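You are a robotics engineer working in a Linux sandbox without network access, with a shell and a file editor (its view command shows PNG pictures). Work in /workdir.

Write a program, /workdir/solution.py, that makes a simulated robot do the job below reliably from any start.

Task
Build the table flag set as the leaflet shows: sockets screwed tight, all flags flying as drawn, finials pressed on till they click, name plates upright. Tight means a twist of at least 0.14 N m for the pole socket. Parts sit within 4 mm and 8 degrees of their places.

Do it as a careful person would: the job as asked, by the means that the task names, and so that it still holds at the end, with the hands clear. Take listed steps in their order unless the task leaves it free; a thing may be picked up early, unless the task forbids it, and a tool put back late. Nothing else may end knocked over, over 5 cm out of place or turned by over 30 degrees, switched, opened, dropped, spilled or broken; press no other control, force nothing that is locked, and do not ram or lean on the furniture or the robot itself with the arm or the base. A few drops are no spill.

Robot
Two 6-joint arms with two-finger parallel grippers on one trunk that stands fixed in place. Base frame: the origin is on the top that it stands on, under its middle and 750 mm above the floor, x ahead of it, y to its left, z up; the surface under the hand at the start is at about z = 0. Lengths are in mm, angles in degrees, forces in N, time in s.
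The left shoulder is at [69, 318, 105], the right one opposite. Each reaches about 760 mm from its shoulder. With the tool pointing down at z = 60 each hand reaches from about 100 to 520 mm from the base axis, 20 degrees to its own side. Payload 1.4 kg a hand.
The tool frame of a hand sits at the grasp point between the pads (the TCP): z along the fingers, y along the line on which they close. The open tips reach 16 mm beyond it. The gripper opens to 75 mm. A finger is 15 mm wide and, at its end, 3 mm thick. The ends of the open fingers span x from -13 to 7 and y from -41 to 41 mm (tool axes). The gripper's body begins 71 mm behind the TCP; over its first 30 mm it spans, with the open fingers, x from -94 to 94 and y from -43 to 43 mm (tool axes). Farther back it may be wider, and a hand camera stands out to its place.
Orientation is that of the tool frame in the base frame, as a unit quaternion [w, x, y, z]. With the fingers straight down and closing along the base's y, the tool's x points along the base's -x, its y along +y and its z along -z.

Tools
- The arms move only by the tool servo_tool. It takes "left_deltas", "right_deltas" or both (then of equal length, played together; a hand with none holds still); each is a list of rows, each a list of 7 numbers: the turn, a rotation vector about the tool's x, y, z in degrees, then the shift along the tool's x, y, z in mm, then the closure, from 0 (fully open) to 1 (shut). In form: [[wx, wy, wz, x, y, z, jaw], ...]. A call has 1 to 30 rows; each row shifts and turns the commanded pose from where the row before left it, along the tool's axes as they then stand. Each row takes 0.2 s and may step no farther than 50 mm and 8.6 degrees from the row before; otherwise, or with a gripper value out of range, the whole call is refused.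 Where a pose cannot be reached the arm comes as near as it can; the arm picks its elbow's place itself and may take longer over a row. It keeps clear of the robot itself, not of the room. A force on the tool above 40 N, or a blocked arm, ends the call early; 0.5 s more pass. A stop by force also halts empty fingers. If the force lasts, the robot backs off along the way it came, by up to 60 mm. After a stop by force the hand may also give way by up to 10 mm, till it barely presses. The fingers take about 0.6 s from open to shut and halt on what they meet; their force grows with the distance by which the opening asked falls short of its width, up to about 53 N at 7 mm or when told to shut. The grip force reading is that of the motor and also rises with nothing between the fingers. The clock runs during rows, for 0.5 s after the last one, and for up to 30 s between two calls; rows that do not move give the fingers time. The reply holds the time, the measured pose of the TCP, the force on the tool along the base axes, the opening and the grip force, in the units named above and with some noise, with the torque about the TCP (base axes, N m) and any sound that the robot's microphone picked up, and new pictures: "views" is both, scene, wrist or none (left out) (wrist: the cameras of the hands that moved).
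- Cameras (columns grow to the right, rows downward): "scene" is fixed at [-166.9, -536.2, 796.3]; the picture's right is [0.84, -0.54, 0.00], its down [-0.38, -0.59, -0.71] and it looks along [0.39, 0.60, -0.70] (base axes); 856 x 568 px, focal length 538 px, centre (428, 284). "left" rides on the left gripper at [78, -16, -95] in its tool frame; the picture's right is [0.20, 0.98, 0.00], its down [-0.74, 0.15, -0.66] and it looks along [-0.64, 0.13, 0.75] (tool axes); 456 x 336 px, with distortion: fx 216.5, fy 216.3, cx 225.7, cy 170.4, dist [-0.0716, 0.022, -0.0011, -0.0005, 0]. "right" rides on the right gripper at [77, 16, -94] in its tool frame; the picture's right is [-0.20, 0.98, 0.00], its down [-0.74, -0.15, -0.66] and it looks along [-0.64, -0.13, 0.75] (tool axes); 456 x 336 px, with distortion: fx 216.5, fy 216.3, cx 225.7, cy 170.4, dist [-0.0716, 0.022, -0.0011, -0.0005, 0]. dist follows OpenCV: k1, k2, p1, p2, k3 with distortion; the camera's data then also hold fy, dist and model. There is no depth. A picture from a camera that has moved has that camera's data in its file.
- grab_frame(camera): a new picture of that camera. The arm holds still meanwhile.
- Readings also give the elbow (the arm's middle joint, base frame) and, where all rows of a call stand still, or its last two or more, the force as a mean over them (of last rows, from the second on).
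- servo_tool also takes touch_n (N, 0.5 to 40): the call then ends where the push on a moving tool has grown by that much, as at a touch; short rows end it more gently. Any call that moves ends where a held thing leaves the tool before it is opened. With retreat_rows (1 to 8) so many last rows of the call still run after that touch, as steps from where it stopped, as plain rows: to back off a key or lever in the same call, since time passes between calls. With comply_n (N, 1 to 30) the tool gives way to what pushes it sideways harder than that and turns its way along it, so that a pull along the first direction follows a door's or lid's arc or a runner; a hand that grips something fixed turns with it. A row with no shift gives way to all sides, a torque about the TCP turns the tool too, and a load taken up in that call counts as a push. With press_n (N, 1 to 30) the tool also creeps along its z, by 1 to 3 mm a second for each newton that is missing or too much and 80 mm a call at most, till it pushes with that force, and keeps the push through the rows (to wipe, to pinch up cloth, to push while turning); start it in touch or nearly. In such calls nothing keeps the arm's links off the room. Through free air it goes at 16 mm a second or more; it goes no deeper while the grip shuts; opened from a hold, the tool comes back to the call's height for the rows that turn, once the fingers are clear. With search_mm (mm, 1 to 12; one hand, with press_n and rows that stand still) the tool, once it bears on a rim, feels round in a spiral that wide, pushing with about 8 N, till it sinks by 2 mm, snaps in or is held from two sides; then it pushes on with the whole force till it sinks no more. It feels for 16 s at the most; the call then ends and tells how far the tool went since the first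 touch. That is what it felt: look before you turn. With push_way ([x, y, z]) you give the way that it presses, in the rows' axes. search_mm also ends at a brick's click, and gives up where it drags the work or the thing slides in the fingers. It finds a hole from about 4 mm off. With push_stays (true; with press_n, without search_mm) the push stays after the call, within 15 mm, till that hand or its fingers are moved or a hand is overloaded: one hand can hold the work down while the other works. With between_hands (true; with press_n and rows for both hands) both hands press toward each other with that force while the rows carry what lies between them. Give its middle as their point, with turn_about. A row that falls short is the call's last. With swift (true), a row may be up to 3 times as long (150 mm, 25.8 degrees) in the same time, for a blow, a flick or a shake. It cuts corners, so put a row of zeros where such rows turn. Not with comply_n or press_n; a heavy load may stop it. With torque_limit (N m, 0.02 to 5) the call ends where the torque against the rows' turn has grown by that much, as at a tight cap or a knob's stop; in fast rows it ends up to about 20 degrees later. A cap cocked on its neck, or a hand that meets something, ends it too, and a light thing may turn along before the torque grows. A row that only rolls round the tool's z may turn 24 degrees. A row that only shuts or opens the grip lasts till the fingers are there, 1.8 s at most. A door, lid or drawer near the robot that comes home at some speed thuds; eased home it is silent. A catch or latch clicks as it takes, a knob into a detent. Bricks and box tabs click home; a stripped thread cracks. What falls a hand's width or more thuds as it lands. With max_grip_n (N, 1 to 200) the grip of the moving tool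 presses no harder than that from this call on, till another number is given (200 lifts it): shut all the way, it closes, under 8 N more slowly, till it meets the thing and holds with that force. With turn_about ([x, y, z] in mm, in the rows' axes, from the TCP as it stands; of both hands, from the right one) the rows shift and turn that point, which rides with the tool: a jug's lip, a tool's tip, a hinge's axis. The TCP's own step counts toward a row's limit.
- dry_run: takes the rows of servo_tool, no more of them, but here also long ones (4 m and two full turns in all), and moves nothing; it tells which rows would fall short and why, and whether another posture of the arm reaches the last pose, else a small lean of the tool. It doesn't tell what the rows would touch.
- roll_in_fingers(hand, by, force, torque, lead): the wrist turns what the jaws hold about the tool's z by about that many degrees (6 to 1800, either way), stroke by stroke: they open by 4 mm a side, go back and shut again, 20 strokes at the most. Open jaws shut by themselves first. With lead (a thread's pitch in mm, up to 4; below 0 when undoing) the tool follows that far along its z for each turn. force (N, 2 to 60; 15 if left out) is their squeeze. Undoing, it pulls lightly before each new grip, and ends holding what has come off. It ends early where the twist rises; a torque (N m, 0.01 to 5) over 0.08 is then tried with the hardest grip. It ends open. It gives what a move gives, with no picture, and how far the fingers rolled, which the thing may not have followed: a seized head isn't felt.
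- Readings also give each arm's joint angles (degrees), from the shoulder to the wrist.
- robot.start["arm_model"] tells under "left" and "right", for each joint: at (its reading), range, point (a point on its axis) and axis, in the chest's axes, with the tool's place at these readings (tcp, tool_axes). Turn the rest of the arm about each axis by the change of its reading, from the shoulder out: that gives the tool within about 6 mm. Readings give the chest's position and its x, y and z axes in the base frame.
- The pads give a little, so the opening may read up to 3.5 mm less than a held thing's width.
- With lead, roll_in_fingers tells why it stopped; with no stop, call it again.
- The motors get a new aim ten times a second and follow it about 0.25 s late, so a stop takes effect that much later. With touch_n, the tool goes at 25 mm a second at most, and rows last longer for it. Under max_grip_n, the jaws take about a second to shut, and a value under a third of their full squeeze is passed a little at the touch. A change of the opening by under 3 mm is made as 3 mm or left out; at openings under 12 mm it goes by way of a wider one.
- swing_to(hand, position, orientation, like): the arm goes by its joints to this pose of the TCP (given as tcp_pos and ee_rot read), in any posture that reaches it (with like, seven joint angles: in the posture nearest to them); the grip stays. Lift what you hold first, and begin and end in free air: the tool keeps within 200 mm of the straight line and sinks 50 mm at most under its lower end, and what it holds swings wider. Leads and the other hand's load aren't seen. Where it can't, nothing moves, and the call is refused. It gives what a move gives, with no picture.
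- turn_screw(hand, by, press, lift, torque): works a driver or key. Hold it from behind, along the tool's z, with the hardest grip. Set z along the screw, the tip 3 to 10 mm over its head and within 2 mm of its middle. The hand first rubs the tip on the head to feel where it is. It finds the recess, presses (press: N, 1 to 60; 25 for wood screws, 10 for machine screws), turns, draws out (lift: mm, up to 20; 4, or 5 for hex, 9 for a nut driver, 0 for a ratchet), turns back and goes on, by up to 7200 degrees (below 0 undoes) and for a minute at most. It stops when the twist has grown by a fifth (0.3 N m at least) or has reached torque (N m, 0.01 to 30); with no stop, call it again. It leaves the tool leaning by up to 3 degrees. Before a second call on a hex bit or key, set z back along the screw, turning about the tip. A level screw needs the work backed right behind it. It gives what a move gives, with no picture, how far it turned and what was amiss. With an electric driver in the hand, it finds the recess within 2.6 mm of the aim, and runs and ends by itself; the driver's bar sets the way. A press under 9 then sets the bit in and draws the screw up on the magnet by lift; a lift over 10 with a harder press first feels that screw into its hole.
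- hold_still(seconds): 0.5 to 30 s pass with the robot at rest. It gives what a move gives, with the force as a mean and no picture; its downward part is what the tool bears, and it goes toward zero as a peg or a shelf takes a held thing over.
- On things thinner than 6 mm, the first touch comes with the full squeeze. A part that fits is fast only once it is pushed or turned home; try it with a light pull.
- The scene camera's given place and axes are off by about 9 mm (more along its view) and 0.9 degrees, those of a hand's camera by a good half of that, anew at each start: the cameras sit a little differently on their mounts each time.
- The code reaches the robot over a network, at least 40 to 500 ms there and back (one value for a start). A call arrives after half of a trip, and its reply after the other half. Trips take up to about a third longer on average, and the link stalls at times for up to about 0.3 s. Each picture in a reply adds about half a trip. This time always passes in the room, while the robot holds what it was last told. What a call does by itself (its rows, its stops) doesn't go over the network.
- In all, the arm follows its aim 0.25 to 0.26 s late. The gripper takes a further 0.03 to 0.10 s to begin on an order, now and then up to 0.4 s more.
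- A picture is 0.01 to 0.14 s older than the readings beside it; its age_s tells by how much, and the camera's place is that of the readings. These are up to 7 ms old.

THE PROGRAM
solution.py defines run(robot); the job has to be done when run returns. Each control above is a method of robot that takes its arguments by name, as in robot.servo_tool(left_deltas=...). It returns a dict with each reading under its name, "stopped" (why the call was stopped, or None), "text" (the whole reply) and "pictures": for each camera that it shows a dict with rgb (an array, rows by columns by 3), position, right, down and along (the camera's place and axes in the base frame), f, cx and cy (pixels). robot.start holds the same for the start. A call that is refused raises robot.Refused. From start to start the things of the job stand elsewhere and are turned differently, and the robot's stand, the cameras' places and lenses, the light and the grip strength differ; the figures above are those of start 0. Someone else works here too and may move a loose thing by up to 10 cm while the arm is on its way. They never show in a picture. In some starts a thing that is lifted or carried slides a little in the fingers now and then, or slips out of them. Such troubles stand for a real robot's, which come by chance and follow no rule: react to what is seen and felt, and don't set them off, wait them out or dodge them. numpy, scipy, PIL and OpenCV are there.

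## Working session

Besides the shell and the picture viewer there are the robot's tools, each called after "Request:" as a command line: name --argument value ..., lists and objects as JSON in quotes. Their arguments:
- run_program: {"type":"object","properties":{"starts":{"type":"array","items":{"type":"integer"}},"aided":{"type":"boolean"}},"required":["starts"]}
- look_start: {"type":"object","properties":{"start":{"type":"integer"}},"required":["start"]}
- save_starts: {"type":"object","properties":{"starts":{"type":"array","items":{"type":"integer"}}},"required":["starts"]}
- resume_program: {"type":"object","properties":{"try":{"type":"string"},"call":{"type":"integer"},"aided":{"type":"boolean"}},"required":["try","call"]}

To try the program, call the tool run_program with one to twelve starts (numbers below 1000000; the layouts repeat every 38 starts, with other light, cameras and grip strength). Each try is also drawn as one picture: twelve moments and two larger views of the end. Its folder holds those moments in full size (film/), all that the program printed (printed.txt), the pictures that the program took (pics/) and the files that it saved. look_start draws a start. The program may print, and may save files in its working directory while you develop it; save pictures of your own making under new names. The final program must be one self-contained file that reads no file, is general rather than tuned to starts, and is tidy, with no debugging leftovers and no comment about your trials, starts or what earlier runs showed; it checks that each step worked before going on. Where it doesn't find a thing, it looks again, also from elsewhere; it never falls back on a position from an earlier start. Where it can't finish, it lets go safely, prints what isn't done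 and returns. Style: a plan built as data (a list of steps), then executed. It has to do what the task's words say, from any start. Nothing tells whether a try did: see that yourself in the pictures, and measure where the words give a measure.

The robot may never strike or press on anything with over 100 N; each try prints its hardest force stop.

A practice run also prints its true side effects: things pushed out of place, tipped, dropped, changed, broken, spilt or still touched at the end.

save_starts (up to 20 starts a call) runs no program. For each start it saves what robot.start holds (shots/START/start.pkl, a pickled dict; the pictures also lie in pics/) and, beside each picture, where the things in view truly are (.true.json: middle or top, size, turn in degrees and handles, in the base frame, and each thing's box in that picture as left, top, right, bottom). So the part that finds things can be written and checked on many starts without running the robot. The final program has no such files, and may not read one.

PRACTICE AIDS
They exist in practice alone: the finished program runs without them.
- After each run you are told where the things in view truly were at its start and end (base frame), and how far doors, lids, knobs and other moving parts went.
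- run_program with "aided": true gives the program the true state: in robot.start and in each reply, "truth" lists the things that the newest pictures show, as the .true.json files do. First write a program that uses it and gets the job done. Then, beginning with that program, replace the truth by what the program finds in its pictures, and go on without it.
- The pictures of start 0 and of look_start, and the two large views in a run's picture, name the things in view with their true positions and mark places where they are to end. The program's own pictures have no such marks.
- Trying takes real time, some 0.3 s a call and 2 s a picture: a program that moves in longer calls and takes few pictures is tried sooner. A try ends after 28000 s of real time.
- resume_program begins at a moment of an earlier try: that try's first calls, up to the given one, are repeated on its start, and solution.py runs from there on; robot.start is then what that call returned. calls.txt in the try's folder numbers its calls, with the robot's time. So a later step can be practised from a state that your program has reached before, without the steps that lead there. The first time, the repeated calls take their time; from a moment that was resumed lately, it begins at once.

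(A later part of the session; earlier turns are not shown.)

```bash
cd /workdir && python - <<'EOF'
import pickle,numpy as np
L=pickle.load(open('/workdir/runs/017_start1/log.pkl','rb'))
for i,(n,k,r) in enumerate(L['calls']):
    if i>=3: print(i+132,len(k.get('left_deltas',[])),r['left_tcp_pos'],r['left_joint angles'][-1],r['left_gripper_width'],r['left_grasp_force'],r['left_wrist_torque'][2],[l for l in r['text'].split('\n') if not l.startswith(('left','right','chest','clock'))],[ (t['centre'],t['yaw'],t['tilt']) for t in (r.get('truth') or []) if 'socket' in t['name'] and t['centre'][1]<100] if k.get('views','none')!='none' else '')
EOF
ls runs/017_start1/film
```

```text
135 8 [255.5, 48.7, 61.1] -43.8 17.4 22.2 0.0 [] 
136 5 [256.6, 48.8, 60.8] -43.9 17.4 21.5 -0.02 [] 
137 10 [258.3, 46.0, 57.4] -109.3 17.4 20.6 0.09 [] [([249.0, 35.0, 45.0], 46.0, 0)]
138 2 [258.4, 46.1, 57.3] -109.2 31.3 0.0 0.02 [] 
139 28 [251.1, 43.4, 59.5] 75.5 31.3 0.0 -0.09 [] 
140 2 [251.5, 42.9, 58.9] 75.5 17.1 15.9 -0.09 [] 
141 27 [258.3, 46.4, 55.9] -109.6 16.4 15.7 0.11 [] 
142 2 [258.0, 46.3, 56.0] -109.5 31.6 0.1 -0.03 [] 
143 28 [251.1, 44.0, 58.2] 75.4 31.6 0.1 -0.08 [] 
144 2 [252.3, 43.2, 58.7] 75.8 17.7 16.3 -0.06 [] 
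145 27 [258.0, 46.1, 55.6] -109.5 17.4 15.7 0.09 [] 
146 2 [257.4, 47.4, 54.2] -109.5 31.6 0.0 0.07 [] 
147 28 [251.1, 43.7, 57.3] 75.6 31.6 0.0 -0.05 [] 
148 2 [251.6, 43.0, 57.0] 75.7 17.4 16.5 0.03 [] 
149 27 [257.8, 46.0, 54.0] -109.5 17.1 16.0 0.02 [] 
150 2 [258.0, 46.1, 54.1] -109.5 31.0 0.1 0.03 [] 
151 28 [251.8, 42.7, 55.7] 75.4 31.0 0.1 -0.1 [] 
152 2 [251.9, 43.0, 56.1] 75.4 17.4 16.5 -0.04 [] 
153 27 [257.1, 45.9, 53.2] -109.2 16.4 15.9 0.11 [] [([249.0, 35.0, 43.0], -10.0, 0)]
154 2 [257.2, 45.9, 53.0] -109.9 31.6 0.1 0.03 [] 
155 28 [250.8, 42.9, 55.2] 75.4 31.6 0.0 -0.1 [] 
156 2 [251.1, 42.5, 55.5] 75.9 17.7 16.0 -0.07 [] 
157 27 [258.6, 46.3, 52.2] -109.2 17.4 16.7 0.11 [] 
158 2 [258.2, 45.9, 52.3] -109.1 31.6 0.0 0.03 [] 
159 28 [252.9, 42.7, 55.0] 75.2 31.6 0.0 -0.05 [] 
160 2 [252.3, 43.3, 55.0] 75.4 17.4 16.4 -0.03 [] 
161 27 [258.1, 46.2, 51.8] -109.5 17.1 16.6 0.12 [] 
162 2 [258.0, 46.5, 51.5] -109.5 31.3 0.1 0.06 [] 
163 28 [251.9, 43.2, 53.6] 75.5 31.3 0.0 -0.08 [] 
164 2 [252.0, 43.0, 53.9] 75.7 17.1 16.6 -0.07 [] 
165 27 [259.3, 46.5, 50.7] -108.7 16.4 16.2 0.31 [] 
166 2 [259.4, 45.4, 50.6] -109.5 31.6 0.0 0.06 [] 
167 28 [253.1, 42.6, 54.2] 75.1 31.6 0.0 -0.12 [] 
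168 2 [252.7, 43.3, 53.9] 75.5 17.4 16.7 -0.06 [] 
169 27 [260.1, 46.3, 50.8] -109.6 16.7 17.5 0.04 [] [([249.0, 35.0, 41.0], 120.0, 0)]
170 2 [260.9, 45.8, 50.5] -110.2 30.7 0.0 0.06 [] 
171 28 [254.5, 43.9, 54.8] 74.9 30.7 0.1 -0.06 [] 
172 2 [253.9, 44.0, 54.0] 74.9 17.7 16.1 -0.06 [] 
173 27 [264.6, 29.2, 55.4] -6.2 0.0 0.0 0.01 ['stopped in row 13 (left hand): the held thing left the tool; the commanded pose is now the measured one'] 
00_294s.png
01_295s.png
02_307s.png
03_324s.png
04_346s.png
05_364s.png
06_364s.png
07_370s.png
08_393s.png
09_417s.png
10_433s.png
11_446s.png
```

```bash
cd /workdir
cat > x2.py <<'EOF'
def run(robot):
    cell,i,move=begin(robot)
    try:
        arm=move.arm; socket=arm.held; at=pose(move.goal[:3,:3],socket.pose[:3,3]); grasp=arm.grasp; lo,hi=-68,132; y=0; at[:2,3]+=(.7,0); extra=0
        for stroke in range(22):
            ys=np.linspace(y,lo,int((y-lo)/7.5)+2)[1:]; tight=False
            try: arm.servo(arm.aims_for(at@shift(z=(ys-y)/360)@turn(Z,ys)@grasp)+arm.push_offset(at[:3,3],-1*UP),torque_limit=.15)
            except Trouble as e: print(e); tight=True
            print(stroke,offset(arm.held.pose,at@turn(Z,lo)),'T',arm.reply['left_wrist_torque'][2],'F',arm.force,arm.width)
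            at=at@shift(z=(lo-y)/360); arm.held=None; arm.opening=31
            arm.servo([arm.aim]*2)
            if tight: y0=heading(arm.tool@inverse(grasp))-heading(at); y0=lo+(y0-lo+20)%360-20
            else: y0=lo
            arm.servo(arm.aims_for(at@turn(Z,np.linspace(y0,hi,int((hi-y0)/7.5)+2))@grasp)); y=hi
            if stroke%3==0 or tight or stroke>12:
                v=arm.look(); f=fit_thing(SOCKET,at,[v],cell.others(socket),(1.5,1.5,1.5,.5,.5,.5),(4,3,2)); print('  see',round(f.score,2),f.pose[:3,3],at[:3,3],truths(cell,'socket','base')[:3])
            if stroke==11: checkpoint(cell,5,'down',(move,at,grasp,socket))
            extra+=tight
            if extra>2: break
            arm.set_opening(0,max_grip_n=20); arm.held=socket
    except Exception: traceback.print_exc(file=sys.stdout)
    finish(cell)
EOF
python build.py dev.py x2.py
```

```text
(no output)
```

Request:
resume_program --try "017_start1" --call 136 --aided true

```text
start 1: the program ran to its end; ended at 485 s after 50 calls; force stops 0; side effects: none; picture: runs/018_start1/film.png
truly, at the start (base frame, mm): flag set base middle [275.0, 12.0, 17.0], turned -11.0 degrees; flag pole middle [288.0, 365.0, 87.0], turned -90.0 degrees; chinese table flag middle [410.0, -263.0, 12.0], turned -45.0 degrees; flag pole middle [348.0, 365.0, 87.0], turned -90.0 degrees; office flag middle [252.0, -185.0, 9.0], turned -121.0 degrees; flag pole middle [408.0, 365.0, 87.0], turned -90.0 degrees; german table flag middle [348.0, -252.0, 37.0], turned -90.0 degrees; china name plate middle [348.0, -385.0, 25.0], turned 0.0 degrees; germany name plate middle [348.0, -350.0, 25.0], turned 0.0 degrees; pole socket middle [362.0, 282.0, 20.0], turned 97.0 degrees; finial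 middle [307.0, 431.0, 8.0], turned -62.0 degrees; pole socket middle [457.0, 192.0, 16.0], turned -7.0 degrees; finial middle [385.0, 207.0, 16.0], turned -125.0 degrees; pole socket middle [447.0, 260.0, 22.0], turned 57.0 degrees; finial middle [232.0, 227.0, 8.0], turned 34.0 degrees; pole board middle [348.0, 295.0, 18.0], turned -90.0 degrees
truly, at the end (base frame, mm): flag set base middle [275.0, 12.0, 17.0], turned -11.0 degrees; flag pole middle [288.0, 365.0, 87.0], turned -90.0 degrees; chinese table flag middle [410.0, -263.0, 12.0], turned -45.0 degrees; flag pole middle [348.0, 365.0, 87.0], turned -90.0 degrees; office flag middle [252.0, -185.0, 9.0], turned -121.0 degrees; flag pole middle [408.0, 365.0, 87.0], turned -90.0 degrees; german table flag middle [348.0, -252.0, 37.0], turned -90.0 degrees; china name plate middle [348.0, -385.0, 25.0], turned 0.0 degrees; germany name plate middle [348.0, -350.0, 25.0], turned 0.0 degrees; finial middle [307.0, 431.0, 8.0], turned -62.0 degrees; pole socket middle [249.0, 35.0, 41.0], turned 124.0 degrees; finial middle [232.0, 227.0, 8.0], turned 36.0 degrees; pole board middle [348.0, 295.0, 18.0], turned -90.0 degrees; flag board middle [348.0, -295.0, 21.0], turned -90.0 degrees; leaflet middle [597.0, 112.0, 133.0], turned -91.0 degrees; yellow lead middle [503.0, -385.0, 7.0]
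resumed (np.float64(0.0), '/workdir/runs/017_start1/ck_0136.pkl') 4 on
0 [ 0.04 -0.82 -0.23  0.19 -0.06  0.79] T 0.07 F [ 3.1 -6.1  2.3] 17.4
  see 0.09 [256.55  29.68  28.57] [257.76  31.22  27.99] [('flag set base', [275.0, 12.0, 17.0], -11.0, 0), ('pole socket', [249.0, 35.0, 45.0], 46.0, 0)]
1 [-0.93 -0.38 -1.32  0.2   0.39  0.72] T 0.15 F [ 4.8 -8.3  2. ] 16.4
2 [-1.11 -0.42 -1.32  0.22  0.4   0.5 ] T 0.08 F [ 1.6 -3.3  0.3] 17.4
3 [-0.82 -0.66 -0.82  0.15  0.36  0.61] T 0.1 F [ 4.  -7.9  3.2] 17.4
  see 0.09 [256.71  29.84  26.74] [257.76  31.19  26.32] [('flag set base', [275.0, 12.0, 17.0], -11.0, 0), ('pole socket', [249.0, 35.0, 43.0], -179.0, 0)]
4 [-1.37 -0.89 -0.61  0.06  0.43  0.28] T 0.08 F [ 4.1 -7.9  3.1] 16.4
5 [-0.25 -0.22  0.03  0.4   0.62  0.8 ] T 0.1 F [ 1.1 -4.4  1.8] 17.4
6 [-1.96 -0.99 -0.6   0.43  0.65  0.38] T 0.15 F [ 3.8 -6.5  2.2] 17.1
  see 0.09 [256.77  29.71  25.2 ] [257.76  31.16  24.66] [('flag set base', [275.0, 12.0, 17.0], -11.0, 0), ('pole socket', [249.0, 35.0, 42.0], -49.0, 0)]
the left arm was stopped: stopped in row 27 (left hand): the torque grew by the amount asked; the commanded pose is now the measured one
7 [-3.58 -1.19 -1.16  0.18  1.19  1.52] T -0.02 F [-0.3  0.6 -0.3] 16.4
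  see 0.09 [256.89  29.73  24.56] [257.76  31.15  24.1 ] [('flag set base', [275.0, 12.0, 17.0], -11.0, 0), ('pole socket', [249.0, 35.0, 41.0], 127.0, 0)]
the left arm was stopped: stopped in row 18 (left hand): the torque grew by the amount asked; the commanded pose is now the measured one
8 [-0.96 -4.29 -1.59 -0.27  2.02 84.22] T -0.02 F [-2.9  4.3 -0.4] 17.1
  see 0.09 [256.83  29.77  24.41] [257.76  31.14  23.54] [('flag set base', [275.0, 12.0, 17.0], -11.0, 0), ('pole socket', [249.0, 35.0, 41.0], 124.0, 0)]
9 [ 0.44 -0.11 -2.45  0.64  0.19  0.61] T 0.08 F [ 1.6 -4.4  1. ] 16.4
  see 0.09 [256.81  29.85  24.33] [257.76  31.13  22.99] [('flag set base', [275.0, 12.0, 17.0], -11.0, 0), ('pole socket', [249.0, 35.0, 41.0], 124.0, 0)]
the left arm was stopped: stopped in row 9 (left hand): the held thing left the tool; the commanded pose is now the measured one
10 [ -7.57   2.57   0.53   2.33   2.95 137.72] T -0.04 F [-4.1  4.9  0.1] 16.7
  see 0.09 [257.17  29.84  24.16] [257.76  31.12  22.43] [('flag set base', [275.0, 12.0, 17.0], -11.0, 0), ('pole socket', [249.0, 35.0, 41.0], 124.0, 0)]
end clock 485.1 cpu 1 calls 186
```

```bash
cd /workdir && cut -c1-250 runs/018_start1/printed.txt | sed 's/flag set //; s/pole socket/s/g' | head -24
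```

```text
resumed (np.float64(0.0), '/workdir/runs/017_start1/ck_0136.pkl') 4 on
0 [ 0.04 -0.82 -0.23  0.19 -0.06  0.79] T 0.07 F [ 3.1 -6.1  2.3] 17.4
  see 0.09 [256.55  29.68  28.57] [257.76  31.22  27.99] [('base', [275.0, 12.0, 17.0], -11.0, 0), ('s', [249.0, 35.0, 45.0], 46.0, 0)]
1 [-0.93 -0.38 -1.32  0.2   0.39  0.72] T 0.15 F [ 4.8 -8.3  2. ] 16.4
2 [-1.11 -0.42 -1.32  0.22  0.4   0.5 ] T 0.08 F [ 1.6 -3.3  0.3] 17.4
3 [-0.82 -0.66 -0.82  0.15  0.36  0.61] T 0.1 F [ 4.  -7.9  3.2] 17.4
  see 0.09 [256.71  29.84  26.74] [257.76  31.19  26.32] [('base', [275.0, 12.0, 17.0], -11.0, 0), ('s', [249.0, 35.0, 43.0], -179.0, 0)]
4 [-1.37 -0.89 -0.61  0.06  0.43  0.28] T 0.08 F [ 4.1 -7.9  3.1] 16.4
5 [-0.25 -0.22  0.03  0.4   0.62  0.8 ] T 0.1 F [ 1.1 -4.4  1.8] 17.4
6 [-1.96 -0.99 -0.6   0.43  0.65  0.38] T 0.15 F [ 3.8 -6.5  2.2] 17.1
  see 0.09 [256.77  29.71  25.2 ] [257.76  31.16  24.66] [('base', [275.0, 12.0, 17.0], -11.0, 0), ('s', [249.0, 35.0, 42.0], -49.0, 0)]
the left arm was stopped: stopped in row 27 (left hand): the torque grew by the amount asked; the commanded pose is now the measured one
7 [-3.58 -1.19 -1.16  0.18  1.19  1.52] T -0.02 F [-0.3  0.6 -0.3] 16.4
  see 0.09 [256.89  29.73  24.56] [257.76  31.15  24.1 ] [('base', [275.0, 12.0, 17.0], -11.0, 0), ('s', [249.0, 35.0, 41.0], 127.0, 0)]
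the left arm was stopped: stopped in row 18 (left hand): the torque grew by the amount asked; the commanded pose is now the measured one
8 [-0.96 -4.29 -1.59 -0.27  2.02 84.22] T -0.02 F [-2.9  4.3 -0.4] 17.1
  see 0.09 [256.83  29.77  24.41] [257.76  31.14  23.54] [('base', [275.0, 12.0, 17.0], -11.0, 0), ('s', [249.0, 35.0, 41.0], 124.0, 0)]
9 [ 0.44 -0.11 -2.45  0.64  0.19  0.61] T 0.08 F [ 1.6 -4.4  1. ] 16.4
  see 0.09 [256.81  29.85  24.33] [257.76  31.13  22.99] [('base', [275.0, 12.0, 17.0], -11.0, 0), ('s', [249.0, 35.0, 41.0], 124.0, 0)]
the left arm was stopped: stopped in row 9 (left hand): the held thing left the tool; the commanded pose is now the measured one
10 [ -7.57   2.57   0.53   2.33   2.95 137.72] T -0.04 F [-4.1  4.9  0.1] 16.7
  see 0.09 [257.17  29.84  24.16] [257.76  31.12  22.43] [('base', [275.0, 12.0, 17.0], -11.0, 0), ('s', [249.0, 35.0, 41.0], 124.0, 0)]
end clock 485.1 cpu 1 calls 186
```

```bash
cd /workdir && cat > x2.py <<'EOF'
def run(robot):
    cell,i,move=begin(robot)
    try:
        arm=move.arm; socket=arm.held; at=pose(move.goal[:3,:3],socket.pose[:3,3]); grasp=arm.grasp; lo,hi=-68,132; y=0; at[:2,3]=(256.8,29.8)
        for stroke in range(8):
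            end=lo+(40 if stroke==7 else 0); ys=np.linspace(y,end,int((y-end)/7.5)+2)[1:]
            arm.servo(arm.aims_for(at@shift(z=(ys-y)/360)@turn(Z,ys)@grasp))
            at=at@shift(z=(end-y)/360); arm.held=None; arm.opening=31
            arm.servo([arm.aim]*2)
            arm.servo(arm.aims_for(at@turn(Z,np.linspace(end,hi,int((hi-end)/7.5)+2))@grasp)); y=hi
            if stroke<7: arm.set_opening(0,max_grip_n=20); arm.held=socket
        checkpoint(cell,5,'down',(move,at,grasp,socket))
        arm.set_opening(0,max_grip_n=200); arm.held=socket
        for k in range(40):
            y-=6 if k<4 else 2
            arm.servo([arm.aims_for(at@turn(Z,y)@grasp)],views='scene'); r=arm.reply
            print(y,offset(arm.held.pose,at@turn(Z,y))[[0,1,5]],'lag6 %.2f'%(arm.aim-arm.read)[5],'T',r['left_wrist_torque'][2],r['left_grasp_force'],[t[2] for t in truths(cell,'socket','base') if t[1][1]<100],[l for l in r['text'].split('\n') if not l.startswith(('left','right','chest','clock','scene','pict'))])
    except Exception: traceback.print_exc(file=sys.stdout)
    finish(cell)
EOF
python build.py dev.py x2.py
```

```text
(no output)
```

Request:
resume_program --try "017_start1" --call 136 --aided true

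```text
start 1: the program ran to its end; ended at 463 s after 72 calls; force stops 0; side effects: flag socket is still touched; picture: runs/019_start1/film.png
truly, at the start (base frame, mm): flag set base middle [275.0, 12.0, 17.0], turned -11.0 degrees; flag pole middle [288.0, 365.0, 87.0], turned -90.0 degrees; chinese table flag middle [410.0, -263.0, 12.0], turned -45.0 degrees; flag pole middle [348.0, 365.0, 87.0], turned -90.0 degrees; office flag middle [252.0, -185.0, 9.0], turned -121.0 degrees; flag pole middle [408.0, 365.0, 87.0], turned -90.0 degrees; german table flag middle [348.0, -252.0, 37.0], turned -90.0 degrees; china name plate middle [348.0, -385.0, 25.0], turned 0.0 degrees; germany name plate middle [348.0, -350.0, 25.0], turned 0.0 degrees; pole socket middle [362.0, 282.0, 20.0], turned 97.0 degrees; finial middle [307.0, 431.0, 8.0], turned -62.0 degrees; pole socket middle [457.0, 192.0, 16.0], turned -7.0 degrees; finial middle [385.0, 207.0, 16.0], turned -125.0 degrees; pole socket middle [447.0, 260.0, 22.0], turned 57.0 degrees; finial middle [232.0, 227.0, 8.0], turned 34.0 degrees; pole board middle [348.0, 295.0, 18.0], turned -90.0 degrees
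truly, at the end (base frame, mm): flag set base middle [275.0, 12.0, 17.0], turned -11.0 degrees; flag pole middle [288.0, 365.0, 87.0], turned -90.0 degrees; chinese table flag middle [410.0, -263.0, 12.0], turned -45.0 degrees; flag pole middle [348.0, 365.0, 87.0], turned -90.0 degrees; office flag middle [252.0, -185.0, 9.0], turned -121.0 degrees; german table flag middle [348.0, -252.0, 37.0], turned -90.0 degrees; china name plate middle [348.0, -385.0, 25.0], turned 0.0 degrees; germany name plate middle [348.0, -350.0, 25.0], turned 0.0 degrees; finial middle [307.0, 431.0, 8.0], turned -62.0 degrees; pole socket middle [249.0, 35.0, 41.0], turned 116.0 degrees; pole board middle [348.0, 295.0, 18.0], turned -90.0 degrees; yellow plug middle [503.0, -175.0, 12.0], turned 89.0 degrees; leaflet middle [597.0, 112.0, 133.0], turned -91.0 degrees; flag board middle [348.0, -295.0, 21.0], turned -90.0 degrees; blue plug middle [537.0, -205.0, 11.0], turned 2.0 degrees; grey plug middle [571.0, -185.0, 11.0], turned 2.0 degrees
161.0] []
120 [-0.96 -0.27  1.38] lag6 1.50 T 0.08 54.5 [-11.0, 155.0] []
114 [-0.96 -0.04  1.13] lag6 1.06 T 0.09 55.2 [-11.0, 149.0] []
108 [-1.24  0.16  1.12] lag6 0.97 T 0.1 54.8 [-11.0, 142.0] []
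106 [-1.75  0.03  1.44] lag6 1.41 T 0.09 55.3 [-11.0, 141.0] []
104 [-1.42  0.41  1.72] lag6 1.57 T 0.15 55.0 [-11.0, 139.0] []
102 [-1.64  0.34  1.42] lag6 1.31 T 0.16 55.0 [-11.0, 137.0] []
100 [-0.82  0.54  1.54] lag6 1.35 T 0.21 54.8 [-11.0, 135.0] []
98 [-1.74  0.05  2.13] lag6 1.88 T 0.12 54.6 [-11.0, 134.0] []
96 [-1.72  0.49  1.74] lag6 1.41 T 0.23 54.9 [-11.0, 132.0] []
94 [-2.09 -0.15  2.52] lag6 2.34 T 0.24 55.0 [-11.0, 130.0] []
92 [-1.89 -0.02  2.5 ] lag6 2.26 T 0.23 55.2 [-11.0, 129.0] []
90 [-2.26  0.14  2.34] lag6 2.08 T 0.32 54.9 [-11.0, 126.0] []
88 [-2.08  0.09  2.21] lag6 1.99 T 0.3 54.5 [-11.0, 124.0] []
86 [-2.15  0.06  2.6 ] lag6 2.29 T 0.24 55.1 [-11.0, 123.0] []
84 [-2.05  0.29  2.5 ] lag6 2.20 T 0.24 55.0 [-11.0, 122.0] []
82 [-1.89  0.38  2.42] lag6 2.10 T 0.29 54.8 [-11.0, 122.0] []
80 [-1.68  0.28  2.72] lag6 2.40 T 0.24 55.0 [-11.0, 122.0] []
78 [-1.1  -0.14  2.41] lag6 2.19 T 0.23 55.2 [-11.0, 122.0] []
76 [-1.21  0.38  1.73] lag6 1.58 T 0.18 54.4 [-11.0, 122.0] []
74 [-0.51 -0.22  1.85] lag6 1.57 T 0.17 55.1 [-11.0, 122.0] []
72 [-0.3  -0.21  1.65] lag6 1.45 T 0.14 55.0 [-11.0, 122.0] []
70 [ 0.2  -0.87  1.17] lag6 1.05 T 0.03 54.8 [-11.0, 122.0] []
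68 [-0.11 -0.79  0.82] lag6 0.82 T 0.03 54.6 [-11.0, 122.0] []
66 [0.36 0.13 1.1 ] lag6 0.90 T -0.03 54.9 [-11.0, 122.0] []
64 [ 0.14 -0.35  2.11] lag6 1.78 T 0.17 55.1 [-11.0, 122.0] []
62 [ 0.39 -1.08  2.61] lag6 2.25 T 0.33 54.7 [-11.0, 121.0] []
60 [ 0.23 -1.02  2.48] lag6 2.23 T 0.27 55.3 [-11.0, 120.0] []
58 [ 0.19 -0.99  2.9 ] lag6 2.60 T 0.33 54.5 [-11.0, 118.0] []
56 [-0.11 -0.73  2.59] lag6 2.28 T 0.3 55.0 [-11.0, 116.0] []
54 [ 0.03 -0.95  3.4 ] lag6 3.05 T 0.38 54.5 [-11.0, 116.0] []
52 [ 0.04 -1.15  4.09] lag6 3.62 T 0.54 55.0 [-11.0, 116.0] []
50 [ 0.23 -1.24  4.7 ] lag6 4.19 T 0.54 54.6 [-11.0, 116.0] []
48 [ 0.35 -1.8   4.73] lag6 4.25 T 0.62 55.8 [-11.0, 116.0] []
46 [ 0.13 -1.39  4.51] lag6 4.03 T 0.6 54.6 [-11.0, 116.0] []
44 [ 0.21 -1.3   4.68] lag6 4.20 T 0.59 55.1 [-11.0, 116.0] []
42 [-0.06 -1.31  3.89] lag6 3.37 T 0.57 54.9 [-11.0, 116.0] []
40 [-0.21 -1.    3.7 ] lag6 3.24 T 0.49 54.9 [-11.0, 116.0] []
38 [-0.13 -1.38  3.42] lag6 3.01 T 0.43 55.3 [-11.0, 116.0] []
36 [ 0.1  -1.78  3.07] lag6 2.69 T 0.38 55.2 [-11.0, 116.0] []
end clock 462.8 cpu 1 calls 208
```

```bash
cd /workdir
cat > x2.py <<'EOF'
def run(robot):
    cell,i,move=begin(robot)
    try:
        arm=move.arm; rng=np.random.default_rng(0)
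        for tilt,z in ((0,45),(55,130)):
            T0=shift(z=z)@pose(move.goal[:3,:3],seat(cell,STUDS[1],BASE_TOP)[:3,3])@arm.grasp
            if tilt:
                c=nudge(T0,np.c_[np.zeros((12,5)),np.arange(12)*30])@turn(Y,-tilt); q=arm.solve(c); k=arm.leeway(q).argmax(); T0=c[k]; cell.go(arm,q[k]); print(q[k])
            for mode in ('lead','lead.6','dither','both','settle'):
                out=[]
                for k in range(9):
                    T=shift(*rng.normal(size=2)*1.5,0)@T0; zs=np.linspace(9,0,5)[1:]; top=arm.aims_for(shift(z=9)@T); down=arm.aims_for(shift(z=zs)@T)
                    up=top+np.outer((1.5,-1.1,.7,-.3,0),SHAKE); lead=FRICTION*np.clip((down[-1]-top)/.7,-1,1)
                    if mode=='lead': down=down+lead
                    if mode=='lead.6': down=down+.6*lead
                    if mode=='dither': down=down+np.outer((.8,-.8,.6,0),SHAKE)
                    if mode=='both': down=down+.6*lead+np.outer((.5,-.5,.4,0),SHAKE)
                    if mode=='settle': down=down[-1]+np.outer((1.5,-1.1,.7,-.3,0),SHAKE); up=up[:1]
                    arm.servo(np.concatenate([up,down])); arm.way=np.zeros(6); out.append(offset(arm.tool,T)[:3])
                out=np.array(out); print(tilt,mode,out.mean(0),out.std(0))
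    except Exception: traceback.print_exc(file=sys.stdout)
    finish(cell)
EOF
python build.py dev.py x2.py
```

```text
(no output)
```

Request:
resume_program --try "014_start1" --call 131

```text
start 1: the program ran to its end; ended at 510 s after 91 calls; force stops 0; side effects: flag socket is still touched; picture: runs/020_start1/film.png
truly, at the start (base frame, mm): flag set base middle [275.0, 12.0, 17.0], turned -11.0 degrees; flag pole middle [288.0, 365.0, 87.0], turned -90.0 degrees; chinese table flag middle [410.0, -263.0, 12.0], turned -45.0 degrees; flag pole middle [348.0, 365.0, 87.0], turned -90.0 degrees; office flag middle [252.0, -185.0, 9.0], turned -121.0 degrees; flag pole middle [408.0, 365.0, 87.0], turned -90.0 degrees; german table flag middle [348.0, -252.0, 37.0], turned -90.0 degrees; china name plate middle [348.0, -385.0, 25.0], turned 0.0 degrees; germany name plate middle [348.0, -350.0, 25.0], turned 0.0 degrees; pole socket middle [362.0, 282.0, 20.0], turned 97.0 degrees; finial middle [307.0, 431.0, 8.0], turned -62.0 degrees; pole socket middle [457.0, 192.0, 16.0], turned -7.0 degrees; finial middle [385.0, 207.0, 16.0], turned -125.0 degrees; pole socket middle [447.0, 260.0, 22.0], turned 57.0 degrees; finial middle [232.0, 227.0, 8.0], turned 34.0 degrees; pole board middle [348.0, 295.0, 18.0], turned -90.0 degrees
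truly, at the end (base frame, mm): flag set base middle [275.0, 12.0, 17.0], turned -11.0 degrees; flag pole middle [288.0, 365.0, 87.0], turned -90.0 degrees; chinese table flag middle [410.0, -263.0, 12.0], turned -45.0 degrees; office flag middle [252.0, -185.0, 9.0], turned -121.0 degrees; flag pole middle [408.0, 365.0, 87.0], turned -90.0 degrees; german table flag middle [348.0, -252.0, 37.0], turned -90.0 degrees; china name plate middle [348.0, -385.0, 25.0], turned 0.0 degrees; germany name plate middle [348.0, -350.0, 25.0], turned 0.0 degrees; finial middle [307.0, 431.0, 8.0], turned -62.0 degrees; pole socket middle [255.0, 24.0, 174.0], turned 162.0 degrees; pole board middle [348.0, 295.0, 18.0], turned -90.0 degrees; flag board middle [348.0, -295.0, 21.0], turned -90.0 degrees; leaflet middle [597.0, 112.0, 133.0], turned -91.0 degrees; yellow plug middle [503.0, -175.0, 12.0], turned 89.0 degrees; yellow lead middle [503.0, -385.0, 7.0]; blue plug middle [537.0, -205.0, 11.0], turned 2.0 degrees
resumed (np.float64(0.0), '/workdir/runs/014_start1/ck_0131.pkl') 3 over
0 lead [ 1.78 -1.51  0.41] [0.51 0.64 0.92]
0 lead.6 [ 1.78 -2.56  0.95] [0.53 0.67 1.82]
0 dither [ 2.53 -3.36  1.34] [0.67 0.6  1.85]
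0 both [ 2.52 -2.44  0.54] [0.84 0.53 2.14]
0 settle [ 2.73 -2.34 -0.91] [0.82 0.56 1.75]
[-44.06 -21.94 124.79  25.05  22.49  15.84]
55 lead [ 0.43  0.75 -1.56] [0.63 0.37 0.66]
55 lead.6 [-0.23 -0.08 -2.06] [0.67 0.61 1.24]
55 dither [ 0.   -0.48 -1.93] [0.91 0.62 1.12]
55 both [-0.38 -0.66 -3.57] [0.75 0.56 0.88]
55 settle [ 1.22 -0.99 -2.26] [0.51 0.73 1.  ]
end clock 510.3 cpu 1 calls 222
```

```bash
cd /workdir
cat > t23.py <<'EOF'
from lg import *
import sys
for run in RUNS+['012_start1']:
  L=load(run)
  for h in SIDES:
    A=[a for a in aims(L,h)]; rows=[]
    for p,c in zip(A,A[1:]):
        k=L['calls'][c[0]][1]
        if c[1]>=6 and np.isfinite(c[2]).all() and np.abs(c[2]-c[3]).max()<3.5:
            r=np.array(k[h+'_deltas']); T=links(shift(60,300*SIDES[h]),c[2])[6]
            for row in r[::-1][:3]: T=T@inverse(twist(np.r_[row[3:6],row[:3]]))
            d=c[2]-solve_joints(shift(60,300*SIDES[h]),T)
            rows.append((c[2]-c[3],d,weight_torques(c[3])))
    lag,d,w=map(np.array,zip(*rows)); s=''
    for j in range(6):
        m=np.abs(d[:,j])>1.2; sg=np.sign(d[m,j]); X_=np.c_[np.ones(m.sum()),sg,w[m,j]/STIFFNESS[j],sg*np.abs(w[m,j])/STIFFNESS[j]]
        co=np.linalg.solve(X_.T@X_+np.diag([.01,.01,1,1]),X_.T@lag[m,j]); s+=f' |{co[0]:5.2f} {co[1]:.2f}'+(f' {co[2]:5.2f} {co[3]:5.2f}' if 0<j<5 else '')+f' r{np.std(lag[m,j]-X_@co):.2f}'
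    print(run[4:].replace('start','')[:3].ljust(2),h[0],len(rows),s)
EOF
python t23.py
```

```text
1  l 25  |-0.11 0.18 r0.19 | 0.03 0.56 -0.05  0.03 r0.17 | 1.49 -0.65 -0.36  0.34 r0.26 |-0.22 0.46  0.05  0.05 r0.26 |-0.05 0.48 -0.02  0.01 r0.11 |-0.13 0.34 r0.23
1  r 23  | 0.10 0.30 r0.33 | 0.16 0.24 -0.09  0.09 r0.19 | 1.20 -0.43 -0.28  0.19 r0.37 | 0.21 0.71 -0.04 -0.00 r0.17 | 0.04 0.58 -0.14 -0.05 r0.18 | 0.14 0.55 r0.28
3  l 27  |-0.31 0.26 r0.25 |-0.03 0.30 -0.02  0.07 r0.22 | 0.37 0.01 -0.10  0.10 r0.43 | 0.10 0.30 -0.00  0.05 r0.26 |-0.14 0.64 -0.02 -0.04 r0.18 |-0.28 0.39 r0.25
3  r 30  | 0.13 0.29 r0.16 |-0.15 0.33  0.00  0.08 r0.20 |-0.15 1.25  0.05 -0.19 r0.26 |-0.06 0.59 -0.01  0.02 r0.23 |-0.03 0.56  0.02  0.05 r0.19 | 0.04 0.41 r0.21
7  l 30  |-0.09 0.21 r0.23 | 0.02 0.24  0.00  0.12 r0.24 |-0.63 -0.21  0.10  0.22 r0.26 | 0.13 0.33 -0.02  0.10 r0.20 |-0.04 0.41  0.09  0.13 r0.24 |-0.03 0.53 r0.17
7  r 46  |-0.03 0.20 r0.23 | 0.01 0.26 -0.03  0.06 r0.29 | 1.23 -0.85 -0.37  0.34 r0.57 | 0.10 0.72 -0.00 -0.02 r0.29 |-0.07 0.46  0.03  0.11 r0.22 |-0.12 0.52 r0.17
12 l 32  |-0.14 0.23 r0.19 |-0.05 0.20  0.01  0.12 r0.19 |-0.28 0.08 -0.00  0.15 r0.23 | 0.26 0.55 -0.03  0.05 r0.16 |-0.11 0.51 -0.01  0.07 r0.22 |-0.10 0.39 r0.17
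12 r 45  | 0.05 0.26 r0.25 | 0.29 0.59 -0.08  0.02 r0.33 |-2.82 1.83  0.79 -0.41 r0.83 | 0.12 0.42 -0.04  0.05 r0.17 | 0.01 0.48 -0.03  0.01 r0.13 |-0.05 0.36 r0.19
18 l 44  | 0.08 0.29 r0.23 | 0.09 0.16 -0.06  0.13 r0.23 | 0.04 -0.54 -0.04  0.26 r0.36 | 0.14 0.47 -0.04  0.03 r0.19 |-0.05 0.60  0.01 -0.06 r0.17 | 0.04 0.49 r0.19
18 r 42  | 0.15 0.31 r0.19 |-0.19 0.08  0.01  0.12 r0.26 |-0.43 0.16  0.11  0.05 r0.38 | 0.15 0.36 -0.02  0.05 r0.32 | 0.07 0.45 -0.07  0.02 r0.16 | 0.10 0.40 r0.18
25 l 37  | 0.03 0.19 r0.18 |-0.05 0.27 -0.00  0.09 r0.22 |-0.53 -0.02  0.12  0.14 r0.22 |-0.09 0.46  0.01  0.03 r0.15 |-0.05 0.46 -0.01  0.05 r0.10 | 0.08 0.45 r0.25
25 r 31  | 0.10 0.20 r0.17 |-0.18 0.22  0.00  0.09 r0.17 | 0.68 -0.56 -0.18  0.28 r0.21 |-0.12 0.37  0.03  0.04 r0.18 | 0.07 0.38 -0.10  0.07 r0.15 | 0.07 0.45 r0.17
34 l 38  |-0.00 0.26 r0.17 | 0.06 0.28 -0.03  0.09 r0.13 |-0.17 0.06  0.03  0.10 r0.23 |-0.03 0.62  0.01 -0.02 r0.16 | 0.08 0.55 -0.07 -0.04 r0.16 | 0.01 0.47 r0.23
34 r 35  |-0.03 0.20 r0.26 | 0.08 0.41 -0.06  0.07 r0.15 | 0.62 -0.71 -0.17  0.31 r0.26 | 0.23 0.62 -0.06 -0.00 r0.17 | 0.02 0.24 -0.04  0.17 r0.19 |-0.11 0.43 r0.29
36 l 36  |-0.03 0.29 r0.22 | 0.06 0.24 -0.02  0.10 r0.13 |-0.58 0.78  0.15 -0.04 r0.17 | 0.02 0.43 -0.01  0.04 r0.22 | 0.18 0.37 -0.05 -0.00 r0.30 | 0.10 0.41 r0.27
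36 r 40  |-0.13 0.27 r0.22 | 0.02 0.24 -0.01  0.09 r0.19 |-0.68 1.25  0.17 -0.22 r0.38 | 0.18 0.40 -0.01  0.03 r0.24 |-0.05 0.55 -0.04 -0.00 r0.15 |-0.09 0.36 r0.20
1  l 17  |-0.04 0.09 r0.21 | 0.07 0.50 -0.01  0.03 r0.17 | 0.67 -0.50 -0.17  0.29 r0.36 | 0.12 0.50 -0.03  0.01 r0.16 |-0.03 0.44  0.00  0.11 r0.17 |-0.03 0.28 r0.29
1  r 16  |-0.05 0.39 r0.25 | 0.02 0.10 -0.01  0.12 r0.11 | 0.10 0.23 -0.04  0.07 r0.25 | 0.30 0.45 -0.06  0.06 r0.19 | 0.00 0.76 -0.08 -0.15 r0.18 | 0.03 0.65 r0.29
```

```bash
cd /workdir && ls && wc -l src/*.py dev.py x2.py
```

```text
S.py
__pycache__
al.py
ba.py
build.py
cal0.py
dev.py
dv.py
fit.py
kin.py
lg.py
mont.py
old
pics
runs
sfm.py
shapefit.py
shots
show.py
solution.py
src
start0
t10.py
t11.py
t12.py
t13.py
t14.py
t15.py
t16.py
t17.py
t18.py
t19.py
t20.py
t21.py
t22.py
t23.py
t3.py
t4.py
t5.py
t6.py
t7.py
t8.py
t9.py
t_finger.py
t_finger2.py
t_post.py
truth.py
v
vv.py
x1.py
x2.py
xlib.py
  150 src/a_geometry.py
  147 src/b_shapes.py
   30 src/c_colours.py
  220 src/d_vision.py
  176 src/e_calibration.py
  198 src/f_arm.py
   91 src/g_planning.py
   44 src/h_parts.py
  160 src/h_search.py
  168 src/i_cell.py
  123 src/j_moves.py
   75 src/k_stock.py
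  221 src/l_handling.py
   22 src/m_sockets.py
   77 dev.py
   22 x2.py
 1924 total
```

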